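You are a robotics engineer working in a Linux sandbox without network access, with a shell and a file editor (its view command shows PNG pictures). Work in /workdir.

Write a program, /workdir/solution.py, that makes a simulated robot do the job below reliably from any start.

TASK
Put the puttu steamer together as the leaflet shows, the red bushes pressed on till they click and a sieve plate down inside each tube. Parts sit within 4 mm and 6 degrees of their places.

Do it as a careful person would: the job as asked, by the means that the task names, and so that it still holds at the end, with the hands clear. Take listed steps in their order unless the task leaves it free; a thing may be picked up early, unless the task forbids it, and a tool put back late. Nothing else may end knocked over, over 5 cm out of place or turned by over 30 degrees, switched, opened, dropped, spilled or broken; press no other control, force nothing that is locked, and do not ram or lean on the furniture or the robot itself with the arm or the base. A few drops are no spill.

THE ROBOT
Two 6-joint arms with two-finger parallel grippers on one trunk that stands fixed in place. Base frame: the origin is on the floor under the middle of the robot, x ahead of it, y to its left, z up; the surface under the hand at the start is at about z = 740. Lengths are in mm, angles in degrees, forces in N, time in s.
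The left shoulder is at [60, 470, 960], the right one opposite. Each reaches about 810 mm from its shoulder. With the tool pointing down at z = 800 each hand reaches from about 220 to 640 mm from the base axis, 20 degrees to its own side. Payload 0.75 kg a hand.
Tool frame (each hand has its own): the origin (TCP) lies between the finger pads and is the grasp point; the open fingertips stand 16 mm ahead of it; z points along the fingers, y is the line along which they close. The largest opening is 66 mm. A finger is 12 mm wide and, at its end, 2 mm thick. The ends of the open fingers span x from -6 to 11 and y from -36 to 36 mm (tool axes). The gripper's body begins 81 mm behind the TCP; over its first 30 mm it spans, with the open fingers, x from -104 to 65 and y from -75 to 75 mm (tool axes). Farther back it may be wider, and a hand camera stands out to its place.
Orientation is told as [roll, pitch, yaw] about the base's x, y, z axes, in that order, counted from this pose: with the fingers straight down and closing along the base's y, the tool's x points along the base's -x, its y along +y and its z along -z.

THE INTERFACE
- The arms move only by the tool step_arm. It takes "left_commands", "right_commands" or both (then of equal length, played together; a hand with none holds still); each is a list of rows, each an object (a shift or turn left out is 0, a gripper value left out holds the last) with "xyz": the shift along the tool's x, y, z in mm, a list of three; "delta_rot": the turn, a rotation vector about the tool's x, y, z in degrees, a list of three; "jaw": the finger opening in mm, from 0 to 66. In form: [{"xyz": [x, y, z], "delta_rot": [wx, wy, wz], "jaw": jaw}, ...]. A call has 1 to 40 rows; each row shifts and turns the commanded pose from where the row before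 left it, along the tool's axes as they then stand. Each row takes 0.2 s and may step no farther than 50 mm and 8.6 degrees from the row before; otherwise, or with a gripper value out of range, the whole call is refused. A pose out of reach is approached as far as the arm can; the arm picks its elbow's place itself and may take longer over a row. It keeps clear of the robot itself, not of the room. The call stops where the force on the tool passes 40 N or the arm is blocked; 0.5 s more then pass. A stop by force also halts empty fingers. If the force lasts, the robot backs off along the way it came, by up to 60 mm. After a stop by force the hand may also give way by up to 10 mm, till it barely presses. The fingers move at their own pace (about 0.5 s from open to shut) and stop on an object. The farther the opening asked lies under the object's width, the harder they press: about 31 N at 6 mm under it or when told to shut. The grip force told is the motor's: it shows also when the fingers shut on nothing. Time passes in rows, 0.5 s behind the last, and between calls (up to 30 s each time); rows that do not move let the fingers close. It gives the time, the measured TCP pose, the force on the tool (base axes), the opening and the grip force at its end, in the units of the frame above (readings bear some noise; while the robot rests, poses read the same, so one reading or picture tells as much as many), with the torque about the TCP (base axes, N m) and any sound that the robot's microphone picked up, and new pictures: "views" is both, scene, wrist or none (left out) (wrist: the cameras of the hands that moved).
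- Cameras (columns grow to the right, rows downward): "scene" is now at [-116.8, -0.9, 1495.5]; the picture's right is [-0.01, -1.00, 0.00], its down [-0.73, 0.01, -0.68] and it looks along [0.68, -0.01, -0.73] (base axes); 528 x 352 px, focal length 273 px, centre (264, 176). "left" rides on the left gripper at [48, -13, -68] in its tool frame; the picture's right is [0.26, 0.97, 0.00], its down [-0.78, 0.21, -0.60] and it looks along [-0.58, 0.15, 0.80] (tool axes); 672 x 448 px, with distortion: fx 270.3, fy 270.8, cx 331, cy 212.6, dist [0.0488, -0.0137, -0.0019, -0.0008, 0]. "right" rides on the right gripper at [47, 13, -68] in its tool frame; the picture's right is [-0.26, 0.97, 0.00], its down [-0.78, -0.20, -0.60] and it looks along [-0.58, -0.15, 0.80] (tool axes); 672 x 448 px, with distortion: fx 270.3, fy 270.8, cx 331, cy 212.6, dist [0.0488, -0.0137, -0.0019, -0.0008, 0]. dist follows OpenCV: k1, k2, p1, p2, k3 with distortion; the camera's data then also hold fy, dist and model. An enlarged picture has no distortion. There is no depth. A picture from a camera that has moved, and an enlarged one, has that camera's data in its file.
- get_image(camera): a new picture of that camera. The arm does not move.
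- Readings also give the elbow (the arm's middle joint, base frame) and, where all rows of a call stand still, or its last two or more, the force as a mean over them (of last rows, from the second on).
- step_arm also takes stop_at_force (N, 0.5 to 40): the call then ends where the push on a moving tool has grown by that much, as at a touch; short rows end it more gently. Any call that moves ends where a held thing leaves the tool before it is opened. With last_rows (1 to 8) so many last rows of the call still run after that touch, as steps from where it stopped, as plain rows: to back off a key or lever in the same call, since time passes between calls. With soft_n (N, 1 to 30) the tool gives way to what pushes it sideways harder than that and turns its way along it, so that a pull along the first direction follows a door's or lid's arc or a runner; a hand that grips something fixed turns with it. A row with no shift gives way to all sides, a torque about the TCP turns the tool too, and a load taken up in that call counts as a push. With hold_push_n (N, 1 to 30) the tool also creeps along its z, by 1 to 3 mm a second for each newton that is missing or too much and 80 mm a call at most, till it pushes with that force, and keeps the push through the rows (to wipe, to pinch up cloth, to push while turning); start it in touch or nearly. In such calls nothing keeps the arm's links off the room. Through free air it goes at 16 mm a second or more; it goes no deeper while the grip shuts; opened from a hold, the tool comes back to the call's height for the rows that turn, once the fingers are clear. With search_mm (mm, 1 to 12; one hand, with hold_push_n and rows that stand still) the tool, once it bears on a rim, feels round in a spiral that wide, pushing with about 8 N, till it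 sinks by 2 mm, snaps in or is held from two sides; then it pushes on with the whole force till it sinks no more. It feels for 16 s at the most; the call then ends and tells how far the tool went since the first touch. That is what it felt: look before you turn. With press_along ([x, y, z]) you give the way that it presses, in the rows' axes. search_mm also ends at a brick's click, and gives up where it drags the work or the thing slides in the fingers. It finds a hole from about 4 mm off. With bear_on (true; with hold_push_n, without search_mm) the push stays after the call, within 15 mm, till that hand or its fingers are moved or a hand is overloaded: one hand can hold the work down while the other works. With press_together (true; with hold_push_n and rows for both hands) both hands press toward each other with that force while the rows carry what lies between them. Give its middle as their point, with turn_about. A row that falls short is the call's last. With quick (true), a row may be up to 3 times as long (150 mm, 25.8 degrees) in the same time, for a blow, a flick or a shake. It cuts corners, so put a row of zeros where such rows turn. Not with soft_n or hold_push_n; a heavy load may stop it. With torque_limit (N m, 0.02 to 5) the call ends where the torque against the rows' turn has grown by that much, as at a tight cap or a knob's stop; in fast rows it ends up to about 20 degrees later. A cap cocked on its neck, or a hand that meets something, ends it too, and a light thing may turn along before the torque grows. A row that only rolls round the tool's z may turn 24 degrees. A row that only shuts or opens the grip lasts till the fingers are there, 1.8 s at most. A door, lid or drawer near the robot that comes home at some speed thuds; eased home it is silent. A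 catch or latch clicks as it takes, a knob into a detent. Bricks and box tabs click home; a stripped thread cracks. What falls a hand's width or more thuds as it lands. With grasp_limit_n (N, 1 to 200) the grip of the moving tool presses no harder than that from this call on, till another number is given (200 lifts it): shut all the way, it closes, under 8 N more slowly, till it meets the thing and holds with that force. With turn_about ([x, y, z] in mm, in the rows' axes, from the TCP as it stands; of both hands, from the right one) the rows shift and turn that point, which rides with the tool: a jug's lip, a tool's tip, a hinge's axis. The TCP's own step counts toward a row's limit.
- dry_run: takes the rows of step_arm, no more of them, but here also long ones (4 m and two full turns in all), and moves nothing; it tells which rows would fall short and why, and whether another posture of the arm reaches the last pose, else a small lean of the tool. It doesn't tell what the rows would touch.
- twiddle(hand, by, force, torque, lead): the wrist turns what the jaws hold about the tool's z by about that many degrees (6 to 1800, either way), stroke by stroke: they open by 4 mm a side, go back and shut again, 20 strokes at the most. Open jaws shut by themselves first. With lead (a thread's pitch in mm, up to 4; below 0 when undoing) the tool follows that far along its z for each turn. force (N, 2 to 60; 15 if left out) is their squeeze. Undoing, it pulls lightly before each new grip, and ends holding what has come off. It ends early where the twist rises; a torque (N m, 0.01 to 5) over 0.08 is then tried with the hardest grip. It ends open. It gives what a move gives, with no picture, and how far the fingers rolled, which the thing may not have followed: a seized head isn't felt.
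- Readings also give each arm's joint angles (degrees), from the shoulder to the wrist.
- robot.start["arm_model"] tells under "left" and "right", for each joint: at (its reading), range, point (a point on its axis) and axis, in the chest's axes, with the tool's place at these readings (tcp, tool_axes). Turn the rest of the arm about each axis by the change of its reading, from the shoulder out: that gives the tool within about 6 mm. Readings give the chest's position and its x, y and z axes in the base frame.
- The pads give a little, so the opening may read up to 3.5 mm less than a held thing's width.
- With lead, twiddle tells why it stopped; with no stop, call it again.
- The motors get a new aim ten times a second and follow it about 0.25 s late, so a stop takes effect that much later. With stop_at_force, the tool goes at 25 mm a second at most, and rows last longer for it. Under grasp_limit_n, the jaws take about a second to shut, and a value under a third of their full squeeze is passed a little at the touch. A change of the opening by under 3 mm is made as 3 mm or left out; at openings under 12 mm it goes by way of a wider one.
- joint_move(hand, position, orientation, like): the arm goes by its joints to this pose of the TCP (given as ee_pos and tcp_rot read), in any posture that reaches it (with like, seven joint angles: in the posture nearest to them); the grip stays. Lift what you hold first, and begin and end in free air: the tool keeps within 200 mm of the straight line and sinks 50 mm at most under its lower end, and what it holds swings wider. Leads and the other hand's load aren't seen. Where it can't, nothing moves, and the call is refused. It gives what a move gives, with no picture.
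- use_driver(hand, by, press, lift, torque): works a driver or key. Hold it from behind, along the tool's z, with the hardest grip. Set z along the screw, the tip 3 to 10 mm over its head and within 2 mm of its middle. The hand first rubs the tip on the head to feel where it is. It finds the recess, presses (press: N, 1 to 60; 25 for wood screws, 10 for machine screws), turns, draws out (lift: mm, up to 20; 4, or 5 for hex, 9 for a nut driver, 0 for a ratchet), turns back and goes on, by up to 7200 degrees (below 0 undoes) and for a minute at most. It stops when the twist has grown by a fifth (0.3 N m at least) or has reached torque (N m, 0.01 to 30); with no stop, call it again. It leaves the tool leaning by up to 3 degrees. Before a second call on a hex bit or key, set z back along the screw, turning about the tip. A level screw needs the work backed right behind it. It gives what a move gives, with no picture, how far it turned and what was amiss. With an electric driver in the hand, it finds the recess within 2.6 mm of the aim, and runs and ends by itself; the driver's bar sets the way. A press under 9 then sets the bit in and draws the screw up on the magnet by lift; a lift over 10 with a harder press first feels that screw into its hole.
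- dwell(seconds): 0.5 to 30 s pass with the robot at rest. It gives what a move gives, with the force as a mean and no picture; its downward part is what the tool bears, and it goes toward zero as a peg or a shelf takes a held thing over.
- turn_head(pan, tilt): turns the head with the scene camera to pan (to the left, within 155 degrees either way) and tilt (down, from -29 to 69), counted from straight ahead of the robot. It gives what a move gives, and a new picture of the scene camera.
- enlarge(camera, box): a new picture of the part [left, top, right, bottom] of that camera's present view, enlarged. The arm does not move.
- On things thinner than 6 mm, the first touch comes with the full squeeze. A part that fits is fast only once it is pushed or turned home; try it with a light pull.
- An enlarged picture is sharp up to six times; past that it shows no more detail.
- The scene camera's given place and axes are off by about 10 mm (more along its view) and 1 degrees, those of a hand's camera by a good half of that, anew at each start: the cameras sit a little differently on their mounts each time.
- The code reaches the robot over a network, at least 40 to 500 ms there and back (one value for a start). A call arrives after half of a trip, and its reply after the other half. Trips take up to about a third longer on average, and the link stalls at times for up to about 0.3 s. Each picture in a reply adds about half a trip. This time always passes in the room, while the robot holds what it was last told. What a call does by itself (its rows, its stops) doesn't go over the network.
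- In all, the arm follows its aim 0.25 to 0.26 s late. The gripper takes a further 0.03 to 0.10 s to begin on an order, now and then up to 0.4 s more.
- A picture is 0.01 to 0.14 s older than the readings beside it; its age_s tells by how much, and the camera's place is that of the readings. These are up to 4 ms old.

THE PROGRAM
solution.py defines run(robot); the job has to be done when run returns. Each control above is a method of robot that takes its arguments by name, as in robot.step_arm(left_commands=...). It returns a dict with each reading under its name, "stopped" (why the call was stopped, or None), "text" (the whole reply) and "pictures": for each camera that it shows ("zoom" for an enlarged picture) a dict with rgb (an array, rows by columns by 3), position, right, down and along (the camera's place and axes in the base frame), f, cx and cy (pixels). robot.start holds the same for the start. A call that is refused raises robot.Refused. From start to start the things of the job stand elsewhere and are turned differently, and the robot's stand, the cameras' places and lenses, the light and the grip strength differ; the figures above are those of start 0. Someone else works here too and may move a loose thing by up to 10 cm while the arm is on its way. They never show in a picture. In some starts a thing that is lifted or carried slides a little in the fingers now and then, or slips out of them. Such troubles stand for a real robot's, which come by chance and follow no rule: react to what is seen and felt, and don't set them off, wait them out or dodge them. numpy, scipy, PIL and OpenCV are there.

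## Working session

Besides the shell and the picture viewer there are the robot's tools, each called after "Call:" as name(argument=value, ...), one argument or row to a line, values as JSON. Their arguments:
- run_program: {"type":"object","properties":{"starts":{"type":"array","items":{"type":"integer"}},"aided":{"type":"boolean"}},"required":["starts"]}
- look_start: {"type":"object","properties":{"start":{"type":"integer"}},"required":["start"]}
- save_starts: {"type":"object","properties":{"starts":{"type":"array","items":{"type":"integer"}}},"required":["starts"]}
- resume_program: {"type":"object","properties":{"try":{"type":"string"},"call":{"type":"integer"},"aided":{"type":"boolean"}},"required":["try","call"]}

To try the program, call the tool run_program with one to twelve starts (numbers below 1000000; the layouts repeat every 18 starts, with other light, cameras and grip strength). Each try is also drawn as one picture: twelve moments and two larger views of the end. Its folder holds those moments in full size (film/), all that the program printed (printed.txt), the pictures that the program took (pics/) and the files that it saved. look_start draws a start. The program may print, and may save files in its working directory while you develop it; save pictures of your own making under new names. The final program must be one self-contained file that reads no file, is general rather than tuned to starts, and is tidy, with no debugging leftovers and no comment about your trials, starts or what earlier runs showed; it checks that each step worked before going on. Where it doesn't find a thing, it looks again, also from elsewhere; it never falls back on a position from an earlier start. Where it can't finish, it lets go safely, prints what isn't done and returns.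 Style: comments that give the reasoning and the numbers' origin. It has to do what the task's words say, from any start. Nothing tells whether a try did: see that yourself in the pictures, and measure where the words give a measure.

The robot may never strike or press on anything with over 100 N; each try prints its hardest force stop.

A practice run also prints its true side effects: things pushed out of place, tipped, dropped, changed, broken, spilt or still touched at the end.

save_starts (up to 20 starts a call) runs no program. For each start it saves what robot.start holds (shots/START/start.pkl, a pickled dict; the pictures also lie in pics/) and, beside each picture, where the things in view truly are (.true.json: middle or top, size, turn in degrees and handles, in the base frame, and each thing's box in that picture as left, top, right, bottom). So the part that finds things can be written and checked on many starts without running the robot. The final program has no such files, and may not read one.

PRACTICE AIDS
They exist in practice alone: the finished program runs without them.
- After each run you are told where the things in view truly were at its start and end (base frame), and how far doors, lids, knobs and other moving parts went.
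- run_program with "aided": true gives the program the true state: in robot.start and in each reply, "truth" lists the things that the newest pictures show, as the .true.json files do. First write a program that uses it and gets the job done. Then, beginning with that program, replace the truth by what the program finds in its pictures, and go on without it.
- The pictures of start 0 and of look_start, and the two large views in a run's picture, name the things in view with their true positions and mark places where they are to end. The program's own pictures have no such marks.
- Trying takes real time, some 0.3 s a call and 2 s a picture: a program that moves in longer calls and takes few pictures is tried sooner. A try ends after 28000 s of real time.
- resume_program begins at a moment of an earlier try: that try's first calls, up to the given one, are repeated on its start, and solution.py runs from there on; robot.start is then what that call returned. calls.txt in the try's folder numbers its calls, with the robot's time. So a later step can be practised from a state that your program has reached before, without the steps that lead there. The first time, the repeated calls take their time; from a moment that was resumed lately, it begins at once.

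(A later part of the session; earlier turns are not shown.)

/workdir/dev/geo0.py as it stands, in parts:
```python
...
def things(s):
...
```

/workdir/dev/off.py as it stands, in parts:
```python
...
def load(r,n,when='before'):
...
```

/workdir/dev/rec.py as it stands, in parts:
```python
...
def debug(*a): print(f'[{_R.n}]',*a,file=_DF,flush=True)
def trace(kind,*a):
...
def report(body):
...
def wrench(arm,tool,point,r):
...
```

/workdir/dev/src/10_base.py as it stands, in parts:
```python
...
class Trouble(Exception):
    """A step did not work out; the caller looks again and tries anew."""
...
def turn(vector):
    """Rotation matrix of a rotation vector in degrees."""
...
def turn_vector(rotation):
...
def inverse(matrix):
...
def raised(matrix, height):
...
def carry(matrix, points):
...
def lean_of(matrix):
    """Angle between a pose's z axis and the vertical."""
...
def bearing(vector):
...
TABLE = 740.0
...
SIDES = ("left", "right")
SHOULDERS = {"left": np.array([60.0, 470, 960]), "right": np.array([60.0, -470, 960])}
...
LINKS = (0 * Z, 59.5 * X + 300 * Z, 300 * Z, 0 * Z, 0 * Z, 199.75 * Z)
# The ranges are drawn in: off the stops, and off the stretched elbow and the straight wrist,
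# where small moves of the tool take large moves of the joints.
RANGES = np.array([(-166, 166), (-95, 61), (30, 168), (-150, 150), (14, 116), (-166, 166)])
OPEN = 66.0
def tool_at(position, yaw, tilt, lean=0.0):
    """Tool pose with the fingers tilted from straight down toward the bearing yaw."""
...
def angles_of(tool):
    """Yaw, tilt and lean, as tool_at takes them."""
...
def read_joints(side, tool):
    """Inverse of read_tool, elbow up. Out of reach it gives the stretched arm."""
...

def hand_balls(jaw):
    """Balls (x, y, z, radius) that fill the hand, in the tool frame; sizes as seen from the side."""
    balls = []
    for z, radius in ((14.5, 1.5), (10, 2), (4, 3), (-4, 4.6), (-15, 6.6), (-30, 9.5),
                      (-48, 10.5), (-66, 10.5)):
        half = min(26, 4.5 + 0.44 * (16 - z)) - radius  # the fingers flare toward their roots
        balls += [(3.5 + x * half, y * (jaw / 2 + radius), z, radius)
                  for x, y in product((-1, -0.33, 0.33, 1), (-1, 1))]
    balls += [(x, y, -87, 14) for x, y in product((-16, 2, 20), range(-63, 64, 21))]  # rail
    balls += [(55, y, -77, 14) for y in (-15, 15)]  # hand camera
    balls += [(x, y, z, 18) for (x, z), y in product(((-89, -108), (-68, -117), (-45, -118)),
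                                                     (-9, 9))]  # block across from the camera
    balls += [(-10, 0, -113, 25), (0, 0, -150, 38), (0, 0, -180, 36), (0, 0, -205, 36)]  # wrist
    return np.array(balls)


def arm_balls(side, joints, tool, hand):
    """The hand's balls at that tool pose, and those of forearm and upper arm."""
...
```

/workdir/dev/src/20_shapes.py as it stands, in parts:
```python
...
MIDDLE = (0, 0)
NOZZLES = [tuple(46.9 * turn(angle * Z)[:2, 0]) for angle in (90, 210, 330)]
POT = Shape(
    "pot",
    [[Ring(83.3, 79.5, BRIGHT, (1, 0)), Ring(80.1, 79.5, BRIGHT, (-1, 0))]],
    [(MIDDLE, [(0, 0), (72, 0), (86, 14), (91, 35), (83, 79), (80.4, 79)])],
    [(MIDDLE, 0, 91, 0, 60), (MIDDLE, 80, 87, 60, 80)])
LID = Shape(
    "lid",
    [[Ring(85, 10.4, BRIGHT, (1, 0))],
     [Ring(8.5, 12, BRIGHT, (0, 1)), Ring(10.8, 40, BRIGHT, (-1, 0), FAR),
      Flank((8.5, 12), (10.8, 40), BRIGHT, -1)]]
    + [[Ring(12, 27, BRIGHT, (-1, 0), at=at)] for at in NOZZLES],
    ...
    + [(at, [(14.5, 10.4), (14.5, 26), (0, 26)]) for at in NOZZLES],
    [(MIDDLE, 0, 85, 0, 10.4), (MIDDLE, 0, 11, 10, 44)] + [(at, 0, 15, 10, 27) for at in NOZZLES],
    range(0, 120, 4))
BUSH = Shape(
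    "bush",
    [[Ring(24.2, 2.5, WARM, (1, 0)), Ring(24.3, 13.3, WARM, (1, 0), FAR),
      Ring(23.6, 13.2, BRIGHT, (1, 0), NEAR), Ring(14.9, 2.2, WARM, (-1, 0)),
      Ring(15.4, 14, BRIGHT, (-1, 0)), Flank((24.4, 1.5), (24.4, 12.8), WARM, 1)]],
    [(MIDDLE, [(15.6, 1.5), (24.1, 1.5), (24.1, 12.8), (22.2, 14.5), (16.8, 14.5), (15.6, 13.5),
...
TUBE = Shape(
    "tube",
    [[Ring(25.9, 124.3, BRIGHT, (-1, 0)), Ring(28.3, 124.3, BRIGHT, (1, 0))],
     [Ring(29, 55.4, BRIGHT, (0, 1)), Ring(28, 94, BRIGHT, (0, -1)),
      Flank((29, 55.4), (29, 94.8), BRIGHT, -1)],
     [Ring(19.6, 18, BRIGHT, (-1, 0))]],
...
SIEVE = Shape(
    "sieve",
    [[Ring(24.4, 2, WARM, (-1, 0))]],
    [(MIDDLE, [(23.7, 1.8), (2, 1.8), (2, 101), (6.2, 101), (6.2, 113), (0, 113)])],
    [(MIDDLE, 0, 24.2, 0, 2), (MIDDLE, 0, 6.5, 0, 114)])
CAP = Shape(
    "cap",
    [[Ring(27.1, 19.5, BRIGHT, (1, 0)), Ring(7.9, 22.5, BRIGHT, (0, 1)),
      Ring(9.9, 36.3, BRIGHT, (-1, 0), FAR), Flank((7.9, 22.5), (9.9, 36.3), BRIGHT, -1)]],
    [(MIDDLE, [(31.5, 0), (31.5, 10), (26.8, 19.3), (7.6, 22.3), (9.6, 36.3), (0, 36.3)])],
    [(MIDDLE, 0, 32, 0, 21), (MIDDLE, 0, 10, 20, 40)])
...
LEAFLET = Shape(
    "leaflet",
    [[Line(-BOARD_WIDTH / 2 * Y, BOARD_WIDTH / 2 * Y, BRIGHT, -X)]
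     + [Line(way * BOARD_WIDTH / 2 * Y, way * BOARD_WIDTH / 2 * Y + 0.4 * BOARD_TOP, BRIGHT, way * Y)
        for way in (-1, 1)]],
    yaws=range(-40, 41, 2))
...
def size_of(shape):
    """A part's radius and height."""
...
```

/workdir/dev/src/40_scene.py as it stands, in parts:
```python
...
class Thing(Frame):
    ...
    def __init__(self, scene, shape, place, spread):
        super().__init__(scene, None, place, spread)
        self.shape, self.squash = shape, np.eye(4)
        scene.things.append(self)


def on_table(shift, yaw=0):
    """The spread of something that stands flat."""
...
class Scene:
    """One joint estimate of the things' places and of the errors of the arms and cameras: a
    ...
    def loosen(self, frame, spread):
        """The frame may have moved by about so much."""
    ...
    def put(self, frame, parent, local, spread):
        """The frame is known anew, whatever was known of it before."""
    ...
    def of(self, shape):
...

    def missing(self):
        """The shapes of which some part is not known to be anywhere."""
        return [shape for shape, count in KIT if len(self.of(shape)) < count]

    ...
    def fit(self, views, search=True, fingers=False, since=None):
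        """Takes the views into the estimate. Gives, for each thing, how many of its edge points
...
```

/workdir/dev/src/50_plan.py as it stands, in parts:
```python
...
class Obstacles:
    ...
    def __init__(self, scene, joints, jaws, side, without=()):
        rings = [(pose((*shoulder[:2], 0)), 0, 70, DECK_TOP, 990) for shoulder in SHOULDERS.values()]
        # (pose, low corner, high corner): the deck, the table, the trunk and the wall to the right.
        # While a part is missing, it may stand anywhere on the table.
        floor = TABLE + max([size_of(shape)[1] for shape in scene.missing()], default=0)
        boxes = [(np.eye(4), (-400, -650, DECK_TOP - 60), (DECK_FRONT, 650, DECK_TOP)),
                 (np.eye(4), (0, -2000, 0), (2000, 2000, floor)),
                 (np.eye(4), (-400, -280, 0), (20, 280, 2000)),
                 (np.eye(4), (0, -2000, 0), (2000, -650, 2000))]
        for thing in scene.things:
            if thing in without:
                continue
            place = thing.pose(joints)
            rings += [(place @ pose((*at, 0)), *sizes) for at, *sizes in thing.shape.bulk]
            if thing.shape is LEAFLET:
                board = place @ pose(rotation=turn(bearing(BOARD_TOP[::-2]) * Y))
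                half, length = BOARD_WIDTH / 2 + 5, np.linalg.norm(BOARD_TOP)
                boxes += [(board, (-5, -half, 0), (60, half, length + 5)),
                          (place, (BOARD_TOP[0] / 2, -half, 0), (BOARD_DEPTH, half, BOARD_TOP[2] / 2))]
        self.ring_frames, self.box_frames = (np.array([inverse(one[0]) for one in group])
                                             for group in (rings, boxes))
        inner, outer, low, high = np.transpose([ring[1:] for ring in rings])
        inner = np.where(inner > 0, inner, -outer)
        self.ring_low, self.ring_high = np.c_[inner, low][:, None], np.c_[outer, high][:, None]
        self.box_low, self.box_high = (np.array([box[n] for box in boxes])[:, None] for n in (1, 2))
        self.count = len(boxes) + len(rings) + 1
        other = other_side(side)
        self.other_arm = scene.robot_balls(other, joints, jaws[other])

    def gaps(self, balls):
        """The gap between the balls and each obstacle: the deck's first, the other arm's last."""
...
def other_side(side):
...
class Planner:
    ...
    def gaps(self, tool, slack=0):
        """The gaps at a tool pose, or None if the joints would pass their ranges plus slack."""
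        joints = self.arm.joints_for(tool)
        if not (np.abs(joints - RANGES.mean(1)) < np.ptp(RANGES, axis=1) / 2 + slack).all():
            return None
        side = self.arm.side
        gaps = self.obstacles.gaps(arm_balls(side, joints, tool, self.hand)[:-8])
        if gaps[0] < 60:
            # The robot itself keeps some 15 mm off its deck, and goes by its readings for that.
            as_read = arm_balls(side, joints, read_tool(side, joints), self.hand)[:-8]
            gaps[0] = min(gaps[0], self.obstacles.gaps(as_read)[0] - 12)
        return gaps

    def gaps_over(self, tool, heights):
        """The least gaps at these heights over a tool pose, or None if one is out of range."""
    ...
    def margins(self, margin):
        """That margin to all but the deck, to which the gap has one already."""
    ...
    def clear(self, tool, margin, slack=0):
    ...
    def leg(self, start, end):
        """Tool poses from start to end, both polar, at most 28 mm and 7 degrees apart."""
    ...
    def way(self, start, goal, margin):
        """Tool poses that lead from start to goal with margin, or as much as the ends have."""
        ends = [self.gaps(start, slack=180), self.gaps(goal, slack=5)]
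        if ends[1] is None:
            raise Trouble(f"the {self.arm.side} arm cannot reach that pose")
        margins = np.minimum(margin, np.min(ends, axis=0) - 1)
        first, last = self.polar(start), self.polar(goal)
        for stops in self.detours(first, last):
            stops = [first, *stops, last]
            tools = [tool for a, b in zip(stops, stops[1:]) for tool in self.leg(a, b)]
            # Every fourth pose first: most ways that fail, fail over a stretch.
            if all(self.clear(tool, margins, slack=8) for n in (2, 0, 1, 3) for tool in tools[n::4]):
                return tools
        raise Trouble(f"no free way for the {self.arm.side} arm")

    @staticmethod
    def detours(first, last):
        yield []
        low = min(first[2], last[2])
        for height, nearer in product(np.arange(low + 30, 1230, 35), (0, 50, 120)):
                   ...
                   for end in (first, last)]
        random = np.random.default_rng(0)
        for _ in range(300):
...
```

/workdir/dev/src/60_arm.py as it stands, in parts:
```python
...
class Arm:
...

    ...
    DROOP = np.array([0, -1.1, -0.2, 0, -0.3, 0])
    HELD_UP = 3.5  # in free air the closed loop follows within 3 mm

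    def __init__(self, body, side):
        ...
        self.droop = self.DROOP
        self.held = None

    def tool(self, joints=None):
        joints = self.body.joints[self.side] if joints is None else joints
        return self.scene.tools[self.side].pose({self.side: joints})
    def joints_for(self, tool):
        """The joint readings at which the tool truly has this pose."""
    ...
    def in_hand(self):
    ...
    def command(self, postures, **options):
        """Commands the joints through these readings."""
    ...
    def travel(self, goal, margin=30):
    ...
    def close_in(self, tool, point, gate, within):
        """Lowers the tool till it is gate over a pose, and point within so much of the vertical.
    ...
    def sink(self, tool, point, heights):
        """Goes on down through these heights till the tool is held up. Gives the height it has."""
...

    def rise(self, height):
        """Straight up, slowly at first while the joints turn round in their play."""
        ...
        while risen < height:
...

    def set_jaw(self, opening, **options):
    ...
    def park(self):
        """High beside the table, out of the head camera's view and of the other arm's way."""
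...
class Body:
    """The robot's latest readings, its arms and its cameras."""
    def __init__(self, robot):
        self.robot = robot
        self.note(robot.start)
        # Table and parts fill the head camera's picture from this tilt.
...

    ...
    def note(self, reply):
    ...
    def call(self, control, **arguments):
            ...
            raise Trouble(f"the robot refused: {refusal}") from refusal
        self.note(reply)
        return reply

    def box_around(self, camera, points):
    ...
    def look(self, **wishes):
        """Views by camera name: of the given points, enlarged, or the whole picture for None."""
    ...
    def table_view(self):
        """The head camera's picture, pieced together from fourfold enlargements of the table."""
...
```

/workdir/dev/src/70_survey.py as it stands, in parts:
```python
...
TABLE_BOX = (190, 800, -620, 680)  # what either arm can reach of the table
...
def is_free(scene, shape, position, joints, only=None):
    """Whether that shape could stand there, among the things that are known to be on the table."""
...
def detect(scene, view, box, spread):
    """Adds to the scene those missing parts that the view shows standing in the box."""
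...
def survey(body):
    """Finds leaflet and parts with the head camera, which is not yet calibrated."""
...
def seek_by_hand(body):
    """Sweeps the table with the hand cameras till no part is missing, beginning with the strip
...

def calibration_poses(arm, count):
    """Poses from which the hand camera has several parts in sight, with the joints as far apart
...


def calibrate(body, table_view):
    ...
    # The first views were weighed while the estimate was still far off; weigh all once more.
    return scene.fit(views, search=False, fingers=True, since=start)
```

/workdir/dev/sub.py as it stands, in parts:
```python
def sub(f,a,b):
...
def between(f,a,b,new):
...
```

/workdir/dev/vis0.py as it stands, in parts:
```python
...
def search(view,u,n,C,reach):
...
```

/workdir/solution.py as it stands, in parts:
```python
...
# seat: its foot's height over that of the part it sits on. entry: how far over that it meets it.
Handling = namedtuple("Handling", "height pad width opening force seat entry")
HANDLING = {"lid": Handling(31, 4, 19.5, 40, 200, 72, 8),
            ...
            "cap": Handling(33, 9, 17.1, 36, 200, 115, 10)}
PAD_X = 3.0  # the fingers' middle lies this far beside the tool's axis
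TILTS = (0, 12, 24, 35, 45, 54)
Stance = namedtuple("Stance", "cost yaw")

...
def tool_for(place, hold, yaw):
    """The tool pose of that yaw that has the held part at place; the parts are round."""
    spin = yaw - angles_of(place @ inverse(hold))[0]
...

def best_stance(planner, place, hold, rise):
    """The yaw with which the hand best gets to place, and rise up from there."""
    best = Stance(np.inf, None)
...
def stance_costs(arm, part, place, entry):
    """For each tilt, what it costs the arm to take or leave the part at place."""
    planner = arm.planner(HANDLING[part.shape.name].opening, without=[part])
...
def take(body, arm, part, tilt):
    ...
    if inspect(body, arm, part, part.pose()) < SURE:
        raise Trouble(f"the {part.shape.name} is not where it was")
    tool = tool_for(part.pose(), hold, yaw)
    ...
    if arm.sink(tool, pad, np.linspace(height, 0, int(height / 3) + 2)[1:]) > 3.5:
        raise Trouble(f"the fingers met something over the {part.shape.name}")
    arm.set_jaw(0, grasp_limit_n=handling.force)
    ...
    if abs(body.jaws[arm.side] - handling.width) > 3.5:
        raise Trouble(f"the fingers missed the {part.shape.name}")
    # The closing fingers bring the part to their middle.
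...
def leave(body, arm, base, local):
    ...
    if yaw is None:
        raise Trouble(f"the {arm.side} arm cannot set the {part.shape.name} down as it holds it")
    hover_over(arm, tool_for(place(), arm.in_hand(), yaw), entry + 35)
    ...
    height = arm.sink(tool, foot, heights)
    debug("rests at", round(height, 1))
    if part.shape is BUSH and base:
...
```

```bash
cd /workdir/dev; cat > t3.py <<'E'
from off import *
import re
D=pickle.load(open('../runs/023_start3/dry.pkl','rb'))
class O(Obstacles):
    def __init__(s,side):
        sc=Scene(np.eye(4),{h:np.eye(4) for h in SIDES}); sc.missing=lambda:[]
        super().__init__(sc,{h:np.array([0,-60,100,0,60,0.]) for h in SIDES},{h:66 for h in SIDES},side)
Ob={h:O(h) for h in SIDES}; S=[]
for side,T,t in D:
    m=re.search(r"row 6: the arm would meet.*?short by ([\d.]+) mm",t); ok='every row' in t
    if not(m or ok): continue
    sh=0 if ok else float(m[1]); U=raised(T,sh); q=read_joints(side,U); B=arm_balls(side,q,U,hand_balls(66))[:-8]
    g=np.array([Ob[side].gaps(b[None])[0] for b in B]); S.append((side,ok,sh,U,g.min(),g.argmin(),B[g.argmin()],q))
pickle.dump(S,open('/tmp/S.pkl','wb'))
print('ok gaps',np.sort([s[4] for s in S if s[1]])[:25].round(0))
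F=[s for s in S if not s[1] and s[2]<125]
print('stop gaps',np.sort([s[4] for s in F]).round(0))
for s in sorted(F,key=lambda s:-s[4])[:22]: print(s[0],s[2],s[3][:3,3].round(),angles_of(s[3]).round(),round(s[4]),s[5],s[6].round(),s[7].round())
E
python3 t3.py
```

```text
ok gaps [-7. -5. -3. -3. -2. -1. -1. -1. -0.  0.  0.  0.  2.  2.  2.  3.  4.  4.  5.  6.  6.  6.  7.  7.  8.]
stop gaps [-15.  -9.  -8.  -8.  -8.  -7.  -7.  -7.  -7.  -6.  -6.  -6.  -6.  -6.  -5.  -5.  -5.  -5.  -5.  -5.  -5.  -4.  -4.  -4.  -4.  -4.  -4.  -3.  -3.  -3.  -2.  -2.  -2.  -2.  -2.  -2.  -1.  -1.  -1.
  -1.  -1.  -1.  -1.  -1.  -1.  -1.  -1.  -0.  -0.  -0.  -0.  -0.   0.   0.   0.   0.   0.   1.   1.   1.   1.   1.   1.   1.   1.   1.   1.   1.   1.   1.   2.   2.   2.   2.   2.   2.   2.   2.
   2.   2.   2.   2.   3.   3.   3.   3.   3.   3.   3.   3.   3.   3.   3.   3.   3.   3.   3.   3.   3.   3.   3.   4.   4.   4.   4.   4.   4.   4.   4.   4.   4.   4.   4.   4.   4.   4.   4.
   4.   5.   5.   5.   5.   5.   5.   5.   5.   5.   5.   5.   5.   6.   6.   6.   6.   6.   6.   6.   6.   7.   7.   7.   7.   7.   8.   8.   8.   8.   8.   8.   9.   9.   9.   9.   9.  10.  10.
  10.  12.  13.  14.  14.  14.  14.  15.  15.  16.  21.  21.  27.  28.  28.  33.  41.  45.  50.]
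right 55.0 [ 254. -436.  806.] [169.  -0.   0.] 50 41 [ 235. -475.  836.   10.] [-10.  -3. 152.  -0.  31. 159.]
left 35.0 [250. 439. 808.] [-166.   -0.    0.] 45 40 [229. 477. 838.  10.] [   9.   -4.  153.   -0.   31. -157.]
right 38.0 [ 260. -440.  789.] [-148.   -0.    0.] 41 48 [ 226. -410.  837.   10.] [  -9.    2.  152.   -0.   26. -156.]
right 106.0 [ 205. -384.  879.] [-22.  24.   0.] 33 6 [ 191. -415.  863.    2.] [ -59.  -30.  159.   31.   52. -101.]
right 102.0 [ 222. -517.  875.] [-72.  24.  -0.] 28 6 [ 189. -527.  859.    2.] [ -13.  -28.  158.   31.   51. -105.]
left 91.0 [216. 381. 864.] [23. 24. -0.] 28 23 [195. 411. 856.   3.] [ 56. -24. 159. -34.  45. 103.]
left 104.0 [208. 404. 877.] [50. 12.  0.] 27 7 [179. 423. 861.   2.] [ 39. -27. 154. -15.  53.  98.]
right 9.0 [ 264. -546.  760.] [138.  -0.   0.] 21 88 [ 192. -494.  868.   18.] [ 20.  11. 149.  -0.  20. 159.]
left 74.0 [235. 526. 847.] [51. 24.  0.] 21 39 [191. 535. 855.   7.] [  3. -25. 164. -39.  32.  86.]
left 8.0 [249. 375. 759.] [-174.   -0.    0.] 16 87 [159. 376. 867.  18.] [  27.   11.  150.   -0.   19. -148.]
right 79.0 [ 226. -409.  852.] [70. 12.  0.] 15 15 [ 191. -404.  840.    2.] [ -8. -22. 157. -17.  40.  75.]
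right 49.0 [ 226. -463.  822.] [-143.   -0.    0.] 15 32 [ 196. -437.  837.    7.] [  -2.  -13.  157.   -0.   36. -145.]
right 111.0 [ 218. -481.  862.] [-82.  12.   0.] 14 6 [ 183. -481.  846.    2.] [ -11.  -24.  156.   16.   50. -104.]
right 81.0 [ 224. -398.  854.] [85. 24.  0.] 14 7 [ 190. -396.  838.    2.] [  3. -19. 158. -35.  46. 114.]
left 54.0 [233. 403. 827.] [37. 12.  0.] 14 47 [188. 422. 852.  10.] [ 33. -13. 157. -21.  33.  87.]
right 28.0 [ 225. -492.  801.] [-11.  -0.   0.] 14 46 [ 198. -530.  831.   10.] [  8.  -7. 158.  -0.  28.  -4.]
left 87.0 [211. 453. 860.] [-127.   12.    0.] 13 0 [181. 472. 846.   2.] [  -5.  -19.  153.   11.   55. -139.]
left 36.0 [238. 493. 809.] [96. 12.  0.] 12 41 [195. 494. 841.  10.] [  6.  -5. 155. -21.  34. 120.]
right 50.0 [ 237. -420.  801.] [94. 24.  0.] 10 41 [ 195. -425.  833.   10.] [ 10.   1. 155. -41.  37. 140.]
right 21.0 [ 246. -178.  794.] [66. 12.  0.] 10 55 [ 195. -186.  837.   10.] [-56.  15. 130.  -5.  23.  15.]
left 13.0 [235. 436. 764.] [130.  12.   0.] 10 70 [189. 394. 852.  14.] [ 18.  11. 150. -13.  30. 160.]
left 23.0 [231.  50. 796.] [-138.   -0.    0.] 9 40 [194.  74. 826.  10.] [ 68.  33.  94.  -0.  53. -70.]
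```

```bash
cd /workdir/runs; awk -F'[][]' '$2>=206&&$2<=220 || $2>=281&&$2<=295' 022_start3/track.txt | cut -c1-45,88-130; awk -F'[][]' '$2>=212&&$2<=224' 022_start1/track.txt | cut -c1-45,88-130
```

```text
[206]    z=877.5 e [-2.5  1.3  0.5] droop [-0 44.6
[207]    z=867.2 e [-1.3  0.2 -0.2] droop [-0 44.6
[208]    z=860.1 e [-0.1  0.1 -0.7] droop [-0 44.6
[209]    z=855.0 e [0.6 0.1 1. ] droop [-0.05.6
[210]    z=851.5 e [1.5 1.2 1.3] droop [-0.06.6
[211]    z=849.1 e [-0.9  0.7 -4.1] droop [-0w 44.6
[212]    z=847.1 e [0.5 1.2 2.4] droop [ 0.054.6
[213]    z=845.1 e [0.2 0.5 0.4] droop [ 0.12.6
[214]    z=843.1 e [-0.2  0.3  1.1] droop [ 0 44.6
[215]    z=840.6 e [0.1 0.1 0.1] droop [ 0.17.6
[216]    z=838.1 e [-0.2  0.3 -1.5] droop [ 0 44.6
[217]    z=835.6 e [0.4 0.2 1.1] droop [ 0.13.6
[218]    z=833.1 e [0.6 0.2 0.8] droop [ 0.11.6
[219]    z=828.3 e [ 0.8 -0.   3.4] droop [ 0 44.8
[220]    z=825.8 e [ 1.1 -0.5  4.7] droop [ 0 44.8
[281]    z=874.9 e [-0.8 -0.7 -1.3] droop [ 0 43.7
[282]    z=865.4 e [-1.6 -0.  -1.4] droop [ 0 43.7
[283]    z=858.7 e [-0.9 -0.  -0. ] droop [ 0 43.7
[284]    z=854.1 e [-0.6  0.1 -0.1] droop [ 0 43.7
[285]    z=850.8 e [ 0.3 -0.7  1.6] droop [ 0 43.7
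[286]    z=848.5 e [ 0.3 -0.   0.2] droop [ 0 43.7
[287]    z=846.5 e [-0.   0.6  0.6] droop [ 0 43.7
[288]    z=844.5 e [ 0.9 -0.4 -0.2] droop [ 0 43.7
[289]    z=842.5 e [ 0.2 -1.1 -1.3] droop [ 0 43.7
[290]    z=842.1 e [-0.2  0.1 -0.1] droop [ 0w 43.7
[291]    z=839.6 e [-0.4  1.1 -0.1] droop [ 0 43.7
[292]    z=837.1 e [-0.6  0.4  0.4] droop [ 0 43.7
[293]    z=834.6 e [1.1 0.3 1.4] droop [ 0.1 .7
[294]    z=832.1 e [1.2 0.3 2.6] droop [ 0.1 .7
[295]    z=828.2 e [1.5 0.2 5. ] droop [ 0.1 .0
[212]    z=843.1 e [-0.3 -0.2 -0.1] droop [-0 47.8
[213]    z=841.1 e [ 1.  -0.7  1. ] droop [-0 47.9
[214]    z=840.7 e [-1.7  0.2 -2.6] droop [-0 47.9
[215]    z=840.3 e [ 0.5 -0.4  1.9] droop [-0w 47.9
[216]    z=837.8 e [ 0.8 -1.   0.9] droop [-0 47.9
[217]    z=835.3 e [-0.5 -0.2 -2. ] droop [-0 47.9
[218]    z=832.8 e [-0.3 -0.8 -0. ] droop [-0 47.9
[219]    z=828.0 e [ 0.4 -0.1  1.2] droop [-0 47.9
[220]    z=825.5 e [0.4 0.1 0.5] droop [-0.05.9
[221]    z=823.0 e [ 0.9 -0.4  2.2] droop [-0 47.9
[222]    z=820.5 e [1.1 0.  3.5] droop [-0.05.9
[223]    z=818.0 e [1.6 0.2 2.5] droop [-0.04.2
[224]    z=815.5 e [1.7 0.1 4.8] droop [-0.05.2
```

```bash
cd /workdir/runs; awk '$1>=198&&$1<=226' 022_start1/replies.txt | sed 's/ r:.*//' | cut -c1-120; python3 - <<'E'
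import pickle
for e in pickle.load(open('/workdir/runs/022_start1/log.pkl','rb')):
    if e[0]=='truth' and e[1]>195: print(e[1],[(t['centre'],t.get('tilt')) for t in e[2] if t['name']=='rubber bush' and t['centre'][2]>760])
E
```

```text
198 dwell t=264.8 l:[278.4, 169.1, 805.5] F[-0.5, 0.0, -5.3] w44.8 g4.5
199 step_arm t=271.0 l:[457.9, 74.4, 917.9] F[1.4, -1.6, 3.2] w44.8 g4.4
200 dwell t=272.1 l:[457.8, 74.5, 916.6] F[1.0, -1.8, 2.7] w44.8 g4.6
203 dwell t=273.6 l:[457.6, 74.6, 915.9] F[1.4, -1.3, 2.0] w44.8 g5.1
204 step_arm t=274.7 l:[458.4, 75.2, 900.8] F[2.1, -1.7, 2.0] w44.8 g4.9
205 step_arm t=275.5 l:[458.8, 74.7, 888.6] F[1.7, -1.9, 1.9] w44.8 g4.8
206 step_arm t=276.4 l:[458.5, 73.3, 881.6] F[1.4, -1.6, 2.6] w44.8 g4.5
207 step_arm t=277.2 l:[457.8, 73.5, 875.9] F[0.1, -1.3, 0.6] w44.8 g4.6
208 step_arm t=278.0 l:[458.1, 73.4, 872.9] F[1.8, -1.3, 2.7] w44.8 g4.9
209 step_arm t=278.9 l:[458.3, 72.6, 870.0] F[1.3, -1.3, 2.4] w44.8 g4.9
210 step_arm t=279.7 l:[458.7, 72.6, 868.3] F[1.2, -1.9, 2.0] w44.8 g4.7
211 step_arm t=280.6 l:[458.7, 73.8, 865.7] F[1.7, -1.1, 2.2] w45.2 g5.5
212 step_arm t=281.5 l:[458.1, 73.4, 863.9] F[3.0, -2.9, 2.3] w47.8 g7.5
213 step_arm t=282.3 l:[458.6, 72.3, 862.9] F[-0.6, 0.1, 1.3] w47.9 g8.0
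214 step_arm t=283.1 l:[457.4, 74.6, 859.0] F[0.6, 0.0, 1.3] w47.9 g8.2
215 step_arm t=284.0 l:[458.6, 72.7, 863.1] F[-4.8, 4.9, -2.1] w47.9 g8.0
216 step_arm t=284.8 l:[458.3, 72.2, 859.5] F[1.4, -1.9, 0.0] w47.9 g8.4
217 step_arm t=285.8 l:[457.9, 73.6, 854.2] F[-3.6, 1.9, 1.5] w47.9 g8.1
218 step_arm t=286.8 l:[457.8, 73.0, 853.6] F[-5.0, 5.6, 0.1] w47.9 g8.7
219 step_arm t=287.6 l:[458.5, 73.0, 850.0] F[0.8, -0.3, 2.4] w47.9 g7.8
220 step_arm t=288.4 l:[458.7, 73.1, 846.8] F[-1.0, 0.8, 1.8] w47.9 g7.6
221 step_arm t=289.2 l:[458.7, 72.5, 846.0] F[-0.1, 0.0, 3.4] w47.9 g7.7
222 step_arm t=290.1 l:[459.1, 72.6, 844.8] F[1.0, -2.2, 5.6] w47.9 g8.2
223 step_arm t=291.4 l:[459.4, 72.4, 841.3] F[2.0, -2.2, 7.5] w48.2 g6.7
224 step_arm t=292.2 l:[459.4, 72.3, 841.1] F[-7.7, 7.7, 6.3] w48.2 g6.7
225 step_arm t=293.6 l:[459.5, 72.3, 841.0] F[-8.5, 8.1, 7.1] w47.4 g30.5
226 step_arm t=294.6 l:[459.5, 72.3, 841.0] F[-1.8, 1.1, 5.3] w47.4 g31.0
196 [([275.0, 173.0, 793.0], 0)]
197 [([275.0, 173.0, 793.0], 0)]
198 [([275.0, 173.0, 793.0], 1)]
199 [([462.0, 77.0, 906.0], 4)]
200 [([461.0, 77.0, 905.0], 4)]
201 [([461.0, 77.0, 905.0], 4)]
202 [([461.0, 77.0, 905.0], 4)]
203 [([461.0, 77.0, 904.0], 4)]
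204 [([462.0, 78.0, 889.0], 5)]
205 [([463.0, 77.0, 877.0], 5)]
206 [([462.0, 76.0, 870.0], 5)]
207 [([462.0, 76.0, 864.0], 5)]
208 [([462.0, 76.0, 861.0], 5)]
209 [([462.0, 75.0, 858.0], 5)]
210 [([462.0, 75.0, 857.0], 5)]
211 [([463.0, 77.0, 854.0], 5)]
212 [([462.0, 76.0, 852.0], 5)]
213 [([463.0, 75.0, 851.0], 5)]
214 [([462.0, 77.0, 847.0], 5)]
215 [([463.0, 75.0, 851.0], 5)]
216 [([462.0, 75.0, 848.0], 5)]
217 [([462.0, 76.0, 843.0], 5)]
218 [([462.0, 76.0, 842.0], 5)]
219 [([463.0, 76.0, 838.0], 5)]
220 [([463.0, 76.0, 835.0], 5)]
221 [([463.0, 75.0, 834.0], 5)]
222 [([463.0, 75.0, 833.0], 3)]
223 [([463.0, 75.0, 833.0], 0)]
224 [([463.0, 75.0, 833.0], 0)]
225 [([463.0, 75.0, 833.0], 0)]
226 [([463.0, 75.0, 833.0], 0)]
227 [([463.0, 75.0, 833.0], 0)]
228 [([463.0, 75.0, 833.0], 0)]
229 [([464.0, 74.0, 833.0], 0)]
230 [([465.0, 73.0, 833.0], 1)]
231 [([466.0, 73.0, 833.0], 1)]
232 [([466.0, 73.0, 833.0], 2)]
233 [([467.0, 72.0, 833.0], 2)]
234 [([468.0, 71.0, 833.0], 2)]
235 [([468.0, 70.0, 833.0], 3)]
236 [([469.0, 70.0, 833.0], 3)]
237 [([470.0, 68.0, 834.0], 3)]
```

```bash
cd /workdir/dev; cat > e1.py <<'E'
from sub import *
sub('10_base.py',"(-95, 61), (30, 168),","(-95, 61), (30, 147),")
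sub('10_base.py',"""# The ranges are drawn in: off the stops, and off the stretched elbow and the straight wrist,
# where small moves of the tool take large moves of the joints.""","""# The ranges are drawn in: off the stops, off the folded elbow that brings the hand to the shoulder,
# and off the stretched elbow and the straight wrist, where the joints move much for little way.""")
sub('10_base.py','''def hand_balls(jaw):''','''def leeway(joints):
    """How far each joint is from the nearer end of its range."""
    return np.ptp(RANGES, axis=1) / 2 - np.abs(joints - RANGES.mean(1))


def hand_balls(jaw):''')
sub('20_shapes.py',"[(MIDDLE, 0, 85, 0, 10.4), (MIDDLE, 0, 11, 10, 44)]","[(MIDDLE, 0, 85, 0, 12), (MIDDLE, 0, 11, 10, 44)]")
sub('40_scene.py',"        self.shape, self.squash = shape, np.eye(4)\n","        self.shape, self.squash, self.home = shape, np.eye(4), False\n")
sub('40_scene.py','''    def missing(self):''','''    def loose(self):
        return [thing for thing in self.things if thing.parent is None and thing.shape is not LEAFLET]

    def forget(self, thing):
        """The thing is not where it was believed to be, and so neither is what sat on it."""
        self.things.remove(thing)
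        for other in [other for other in self.things if other.parent is thing]:
            self.forget(other)

    def missing(self):''')
sub('50_plan.py',"if not (np.abs(joints - RANGES.mean(1)) < np.ptp(RANGES, axis=1) / 2 + slack).all():","if leeway(joints).min() < -slack:")
sub('50_plan.py',"""        self.count = len(boxes)""","""        self.loose_top = max([floor] + [TABLE + size_of(thing.shape)[1] for thing in scene.loose()])
        self.count = len(boxes)""")
sub('50_plan.py',"        for stops in self.detours(first, last):","""        # Loose parts may have been moved unseen, so a way that passes over them all is best.
        hang = max((self.hand[:, 3] - self.hand[:, :3] @ tool[2, :3]).max() for tool in (start, goal))
        for stops in self.detours(first, last, self.obstacles.loose_top + hang + 25):""")
between('50_plan.py',"    def detours(first, last):","        random = np","""    def detours(first, last, cruise):
        low = min(first[2], last[2])
        if low > cruise or np.abs(first - last)[:2].max() < 3:
            yield []
        heights = sorted(np.arange(low + 15, 1230, 30), key=lambda z: abs(z - cruise) + 500 * (z < cruise))
        for height, nearer in product(heights, (0, 50, 120)):
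            yield [np.r_[end[0] - nearer * (end[0] > 400), end[1], max(end[2], height), end[3:]]
                   for end in (first, last)]
        yield []
""")
sub('60_arm.py',"""    HELD_UP = 3.5""","""    # In N m per radian, from the force that the robot read while it pressed.
    STIFFNESS = np.array([200, 200, 200, 60, 100, 10])
    HELD_UP = 3.5""")
sub('60_arm.py',"""        self.held = None

""","""        self.held = None
        self.trying, self.failed = None, []  # the tool pose aimed at, and those that did not work

""")
sub('60_arm.py','''    def rise(self, height):''','''    def push(self, touch, point, force):
        """From the posture touch, presses a point of the tool straight down. Each joint is
        commanded as far as its share of the load takes; a plain shift would also push sideways."""
        heights = [carry(self.tool(touch + step), point)[2] for step in 0.01 * np.eye(7, 6)]
        levers = np.degrees(np.subtract(heights[:6], heights[6]) / 0.01) / 1000  # m per radian
        give = np.degrees(-force * levers / self.STIFFNESS)
        self.command([touch + give + self.PLAY * np.clip(give / 0.3, -1, 1)] * 2)

    def rise(self, height):''')
sub('60_arm.py',"""        self.robot = robot
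""","""        self.robot, self.clicks = robot, 0
""")
sub('60_arm.py',"""        self.note(reply)
        return reply""","""        self.note(reply)
        self.clicks += any(word in str(reply.get("heard")) for word in ("snap", "click"))
        return reply""")
sub('70_survey.py','''def calibration_poses(''','''def forget_unseen(scene, counts):
    """Drops the loose parts that should have shown in a fit, and did not."""
    for thing in scene.loose():
        shown, matched = counts.get(thing, (0, 0))
        if shown >= 20 and matched < 0.4 * shown and thing.shape is not POT:
            debug("unseen", thing.shape.name, thing.pose()[:2, 3].round(), shown, matched)
            scene.forget(thing)


def seek(body):
    """Looks for the missing parts: with the head, then with the hands."""
    for arm in body.arms.values():
        arm.park()
    view = body.table_view()
    forget_unseen(body.scene, body.scene.fit([view]))
    detect(body.scene, view, TABLE_BOX, spread=4)
    body.scene.fit([view], search=False)
    seek_by_hand(body)
    if body.scene.missing():
        raise Trouble(f"a {body.scene.missing()[0].name} is not found")


def calibration_poses(''')
sub('70_survey.py',"    return scene.fit(views, search=False, fingers=True, since=start)","    forget_unseen(scene, scene.fit(views, search=False, fingers=True, since=start))")
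E
python3 e1.py
cat > src/80_hands.py <<'E'
# -------------------------------------------------------------------------- taking and placing

# height: where on its axis a part is taken, by the point pad along the tool's z. width: what the
# jaws read then. opening: for coming and going. force: the squeeze, light where it would squash.
# seat: its foot's height over that of the part it sits on. entry: how far over that it meets it.
Handling = namedtuple("Handling", "height pad width opening force seat entry")
HANDLING = {"lid": Handling(31, 4, 19.5, 40, 200, 72, 8),
            "bush": Handling(11.5, 9, 46, 60, 6, 12, 16),
            "tube": Handling(109, 4, 54.6, 66, 200, 0, 15),
            "sieve": Handling(107, 9, 11.5, 26, 200, 18, 107),
            "cap": Handling(33, 9, 17.1, 36, 200, 115, 10)}
PAD_X = 3.0  # the fingers' middle lies this far beside the tool's axis
FINGERTIP = np.array([6.0, 0, 16])
TILTS = (0, 12, 24, 35, 45, 54)
Stance = namedtuple("Stance", "cost yaw")


class Seat(namedtuple("Seat", "base local")):
    """A place for a part: on another part, or on the table if base is None."""

    def pose(self):
        return self.base.pose() @ self.local if self.base else self.local


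def pad_of(shape):
    return np.array([PAD_X, 0, HANDLING[shape.name].pad])


def hold_at(point, height, tilt):
    """An upright part's pose in a tilted tool's frame, with that point at that height on its axis."""
    return pose(point) @ inverse(tool_at(height * Z, 0, tilt))


def planned_hold(shape, tilt):
    return hold_at(pad_of(shape), HANDLING[shape.name].height, tilt)


def tool_for(place, hold, yaw):
    """The tool pose of that yaw that has the held part at place; the parts are round."""
    spin = yaw - angles_of(place @ inverse(hold))[0]
    return place @ pose(rotation=turn(spin * Z)) @ inverse(hold)


def best_stance(planner, place, hold, rise):
    """The yaw with which the hand best gets to place, and rise up from there."""
    arm, best = planner.arm, Stance(np.inf, None)
    toward = bearing(place[:3, 3] - SHOULDERS[arm.side])
    for swing in sorted(range(-165, 166, 15), key=abs):
        cost = (swing / 100) ** 2
        if cost > best.cost:
            break
        tool = tool_for(place, hold, toward + swing)
        gaps = planner.gaps_over(tool, (0, rise / 2, rise))
        if gaps is not None and gaps.min() > -2:
            # The arm strays by about 2 mm, and by more near the ends of its joints' ranges.
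            cost += (4 * np.exp(-gaps / 4)).sum() + 20 * np.exp(-gaps / 1.2).sum()
            cost += sum(3 * np.exp(-leeway(arm.joints_for(raised(tool, height))) / 7).sum()
                        for height in (0, rise))
            for failed in arm.failed:
                apart = inverse(failed) @ tool
                cost += 8 * np.exp(-((apart[:3, 3] / 40) ** 2 + (turn_vector(apart[:3, :3]) / 20) ** 2).sum())
            best = min(best, Stance(cost, toward + swing))
    return best


def stance_costs(arm, part, place, entry):
    """For each tilt, what it costs the arm to take or leave the part at place."""
    planner = arm.planner(HANDLING[part.shape.name].opening, without=[part])
    return np.array([best_stance(planner, place, planned_hold(part.shape, tilt), entry + 50).cost
                     + ((tilt - 10) / 35) ** 2 for tilt in TILTS])


def free_spots(body, part, arms):
    """The best places on the table for a part that these arms are to handle. They lie among the
    places where parts stood at first, as the table's edges are not known."""
    others = [(thing.pose()[:2, 3], size_of(thing.shape)[0]) for thing in body.scene.loose()
              if thing is not part]
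    spots = []
    for spot in product(range(270, 720, 30), range(-450, 600, 30)):
        place = pose((*spot, TABLE))
        room = min(np.linalg.norm(spot - at) - radius for at, radius in others) - size_of(part.shape)[0]
        if (room > 25 and cv2.pointPolygonTest(body.known_table, spot, False) > 0
                and is_free(body.scene, LID, place[:3, 3], body.joints, only=LEAFLET)):
            reach = max(np.linalg.norm(spot - SHOULDERS[arm.side][:2]) for arm in arms)
            spots.append((min(room, 70) - 0.5 * max(reach - 540, 0), place))
    return [place for _, place in sorted(spots, key=lambda spot: -spot[0])[:6]]


def choose_route(body, parts, seat):
    """The first leg of the best way of one of the parts to the seat, as (part, arm, tilt, goal).
    A part is left with the tilt it was taken with. If no arm can do both, it is first left on the
    table: for the other arm, or for another tilt."""
    arms, detour = list(body.arms.values()), 5  # the price of one more taking and leaving
    leaves = [stance_costs(arm, parts[0], seat.pose(), HANDLING[parts[0].shape.name].entry)
              for arm in arms]
    routes, second = [], np.argmin(np.min(leaves, axis=1))
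    for part in parts:
        takes = [stance_costs(arm, part, part.pose(), 15) for arm in arms]
        routes += [(cost, part, arm, tilt, seat) for arm, take, leave in zip(arms, takes, leaves)
                   for tilt, cost in zip(TILTS, take + leave)]
        first = np.argmin(np.min(takes, axis=1))
        if min(route[0] for route in routes) > takes[first].min() + leaves[second].min() + detour:
            for place in free_spots(body, part, (arms[first], arms[second])):
                onward = (stance_costs(arms[second], part, place, 15) + leaves[second]).min() + detour
                costs = takes[first] + stance_costs(arms[first], part, place, 15) + onward
                routes += [(cost, part, arms[first], tilt, Seat(None, place))
                           for tilt, cost in zip(TILTS, costs)]
    cost, *leg = min(routes, key=lambda route: route[0])
    debug("route", leg[0].shape.name, leg[0].pose()[:2, 3].round(), round(cost, 1), leg[1].side, leg[2],
          leg[3].pose()[:3, 3].round())
    if cost == np.inf:
        raise Trouble(f"neither arm can bring a {parts[0].shape.name} to its place")
    return leg


def hover_over(arm, tool, lowest):
    """Goes over a tool pose, as low as the arm may travel."""
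    planner, arm.trying = arm.planner(), tool
    height = next((height for height in np.arange(lowest, lowest + 160, 12)
                   if planner.clear(raised(tool, height), planner.margins(22), slack=5)), lowest)
    arm.travel(raised(tool, height))


def inspect(body, arm, part, around):
    """Measures anew what the arm's camera shows, and the head's around a place. Gives, for any
    thing, the share of its edges that showed."""
    scene = body.scene
    # What the arm's errors do beyond their model, and how a held part may slide and swing.
    scene.loosen(scene.tools[arm.side], (0.4, 0.4, 0.4, 0.1, 0.1, 0.1))
    if arm.held:
        scene.loosen(arm.grip, (2, 0.5, 2, 1, 3, 2))
        # The pads give by 2 mm; the rest is the rubber's squash.
        arm.held.squash[1, 1] = min(1, (body.jaws[arm.side] + 2) / 48.8) if arm.held.shape is BUSH else 1
    corners = around[:3, 3] + np.array(list(product((-70, 70), (-90, 90), (-10, 150))))
    counts = scene.fit(body.look(**{arm.side: None, "scene": corners}))
    trace("inspect", body, part, counts)
    return lambda thing: counts[thing][1] / max(counts[thing][0], 15) if thing in counts else 0


def take(body, arm, part, tilt):
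    scene, handling = body.scene, HANDLING[part.shape.name]
    hold, pad = planned_hold(part.shape, tilt), pad_of(part.shape)
    yaw = best_stance(arm.planner(handling.opening, without=[part]), part.pose(), hold, 65).yaw
    arm.set_jaw(OPEN)
    entry = size_of(part.shape)[1] - handling.height + 16 - handling.pad  # fingertips at its top
    hover_over(arm, tool_for(part.pose(), hold, yaw), entry + 35)
    scene.loosen(part, on_table(3, yaw=3 * (part.shape is LID)))
    if inspect(body, arm, part, part.pose())(part) < 0.5:
        scene.forget(part)
        raise Trouble(f"the {part.shape.name} is not where it was")
    tool = tool_for(part.pose(), hold, yaw)
    arm.set_jaw(handling.opening)
    height = arm.close_in(tool, pad, entry + 3, within=1.5)
    if arm.sink(tool, pad, np.linspace(height, 0, int(height / 3) + 2)[1:]) > 3.5:
        raise Trouble(f"the fingers met something over the {part.shape.name}")
    arm.set_jaw(0, grasp_limit_n=handling.force)
    debug("width", body.jaws[arm.side], "off", carry(inverse(arm.tool()), carry(tool, pad)) - pad)
    if abs(body.jaws[arm.side] - handling.width) > 3.5:
        raise Trouble(f"the fingers missed the {part.shape.name}")
    # The closing fingers bring the part to their middle. All but the lid are round, and are told
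    # with their y along the fingers' from now on.
    held = inverse(arm.tool() @ pose(pad)) @ part.pose()
    held[1, 3] -= carry(held, handling.height * Z)[1]
    if part.shape is not LID:
        held = held @ pose(rotation=turn((bearing(held[1]) - 90) * Z))
    scene.put(arm.grip, scene.tools[arm.side], pose(pad), (1, 0.7, 1, 0.5, 1, 1))
    scene.put(part, arm.grip, held, (0, 0, 0, 0, 0, 3 * (part.shape is LID)))
    arm.held = part
    arm.rise(45)
    inspect(body, arm, part, part.pose(body.joints))


def let_go(body, arm, seat):
    """Opens the fingers, draws the hand up, and measures where the part has stayed."""
    scene, part = body.scene, arm.held
    resting = inverse(seat.pose()) @ part.pose(body.joints)
    arm.set_jaw(HANDLING[part.shape.name].opening)
    arm.held, part.squash = None, np.eye(4)
    spread = (1.5, 1.5, 3, 1, 1, 2 * (part.shape is LID)) if seat.base else on_table(2)
    scene.put(part, seat.base, seat.local @ pose(rotation=turn(bearing(resting[:, 0]) * Z)), spread)
    arm.rise(50)
    inspect(body, arm, part, seat.pose())
    debug("sits", (inverse(seat.local) @ part.local)[:3, 3], round(lean_of(part.pose()), 1))


def leave(body, arm, seat):
    """Sets the held part down in its seat."""
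    part = arm.held
    handling = HANDLING[part.shape.name]
    entry = handling.entry if seat.base else 4
    planner = arm.planner(handling.opening, loaded=False)
    yaw = best_stance(planner, seat.pose(), arm.in_hand(), entry + 45).yaw
    if yaw is None:
        raise Trouble(f"the {arm.side} arm cannot set the {part.shape.name} down as it holds it")
    hover_over(arm, tool_for(seat.pose(), arm.in_hand(), yaw), entry + 35)
    inspect(body, arm, part, raised(seat.pose(), entry / 2))
    tool, foot = tool_for(seat.pose(), arm.in_hand(), yaw), arm.in_hand()[:3, 3]
    height = arm.close_in(tool, foot, entry + 4, within=0.7 if seat.base else 2)
    heights = np.r_[np.arange(height - 2.5, max(entry - 8, 0), -2.5), np.arange(entry - 14, 6, -8),
                    np.arange(np.clip(entry - 9, 0, 6), -5 + 4 * (part.shape is BUSH), -2.5)]
    height = arm.sink(tool, foot, heights)
    debug("rests at", round(height, 1))
    if height > max(entry - 4, 4):
        raise Trouble(f"the {part.shape.name} stays {height:.0f} mm over its place")
    let_go(body, arm, seat)


def press(body, bush):
    """Presses a bush home with a fingertip on either side of the nozzle, till it clicks."""
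    scene, opening, top = body.scene, 39, size_of(BUSH)[1]
    stances = [(best_stance(arm.planner(opening, without=[bush]), bush.pose(), hold, 40), tilt, arm, hold)
               for arm in body.arms.values() for tilt in TILTS
               for hold in [hold_at(FINGERTIP, top, tilt)]]
    (_, yaw), _, arm, hold = min(stances, key=lambda one: one[0].cost + (one[1] / 30) ** 2
                                 + np.linalg.norm(one[2].tool()[:2, 3] - bush.pose()[:2, 3]) / 300)
    if yaw is None:
        raise Trouble("neither arm can press the bush")
    body.arms[other_side(arm.side)].park()
    tool = tool_for(bush.pose(), hold, yaw)
    debug("press", arm.side, angles_of(tool))
    hover_over(arm, tool, 35)
    inspect(body, arm, bush, bush.pose())
    tool = tool_for(bush.pose(), hold, yaw)
    arm.set_jaw(opening)
    height = arm.close_in(tool, FINGERTIP, 5, within=1)
    arm.sink(tool, FINGERTIP, np.arange(height - 2.5, -3, -2.5))
    touch, clicks = body.joints[arm.side], body.clicks
    for force in range(12, 37, 4):  # push fits take up to 30 N, and the robot stops at 40
        arm.push(touch, FINGERTIP, force)
        wrench(arm, tool, FINGERTIP, _R.last)
        if body.clicks > clicks:
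            break
    arm.command([touch])
    bush.home = body.clicks > clicks
    arm.rise(50)
    scene.loosen(scene.of(POT)[0], on_table(4, yaw=2))
    inspect(body, arm, bush, bush.pose())
    debug("sits", bush.local[:3, 3], round(lean_of(bush.pose()), 1))
    if not bush.home:
        raise Trouble("the bush did not click")


E
cat > src/90_run.py <<'E'
# -------------------------------------------------------------------------------------- the job

# The leaflet's steps: which part goes on which, and where.
STEPS = ((LID, POT, [MIDDLE]), (BUSH, LID, NOZZLES), (TUBE, BUSH, [MIDDLE]), (SIEVE, TUBE, [MIDDLE]),
         (CAP, TUBE, [MIDDLE]))


def part_in(scene, shape, seat):
    return next((part for part in scene.of(shape) if part.parent is seat.base
                 and np.linalg.norm(part.local[:2, 3] - seat.local[:2, 3]) < 30), None)


def next_step(scene):
    """The next shape and seat to be done, far seats first so that the near parts hide nothing."""
    for shape, base_shape, spots in STEPS:
        seats = [Seat(base, pose((*at, HANDLING[shape.name].seat)))
                 for base in scene.of(base_shape) for at in spots]
        for seat in sorted(seats, key=lambda seat: (not part_in(scene, shape, seat), -seat.pose()[0, 3])):
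            part = part_in(scene, shape, seat)
            if not (part and part.home):
                return shape, seat
    return None


def advance(body, shape, seat):
    scene = body.scene
    part = part_in(scene, shape, seat)
    if part:
        press(body, part)
        return
    holder = next((arm for arm in body.arms.values() if arm.held), None)
    if holder:
        part, goal = holder.held, seat
    else:
        for arm in body.arms.values():
            arm.park()
        part, holder, tilt, goal = choose_route(body, [one for one in scene.loose() if one.shape is shape], seat)
        take(body, holder, part, tilt)
    clicks = body.clicks
    leave(body, holder, goal)
    part.home = goal is seat and (shape is not BUSH or body.clicks > clicks)


def recover(body):
    """Draws the hands up after a trouble, and finds out what they still hold."""
    for arm in body.arms.values():
        if arm.trying is not None:
            arm.failed.append(arm.trying)
            if arm.held and abs(body.jaws[arm.side] - HANDLING[arm.held.shape.name].width) > 3.5:
                body.scene.forget(arm.held)
                arm.held = None
            if not arm.held:
                arm.set_jaw(min(body.jaws[arm.side] + 15, OPEN))
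            if np.linalg.norm(arm.tool()[:2, 3] - arm.trying[:2, 3]) < 30:
                arm.rise(40)
            arm.trying = None


def run(robot):
    body = Body(robot)
    scene = body.scene
    calibrate(body, survey(body))
    seek_by_hand(body)
    body.known_table = cv2.convexHull(np.float32([thing.pose()[:2, 3] for thing in scene.loose()]))
    troubles = 0
    while troubles < 8:
        try:
            if scene.missing():
                seek(body)
            step = next_step(scene)
            if not step:
                break
            advance(body, *step)
            for arm in body.arms.values():
                arm.trying = None
        except Trouble as trouble:
            print(trouble)
            debug("TROUBLE", trouble)
            troubles += 1
            with suppress(Trouble):
                recover(body)
    report(body)


E
./build.sh dev
```

```text
(no output)
```

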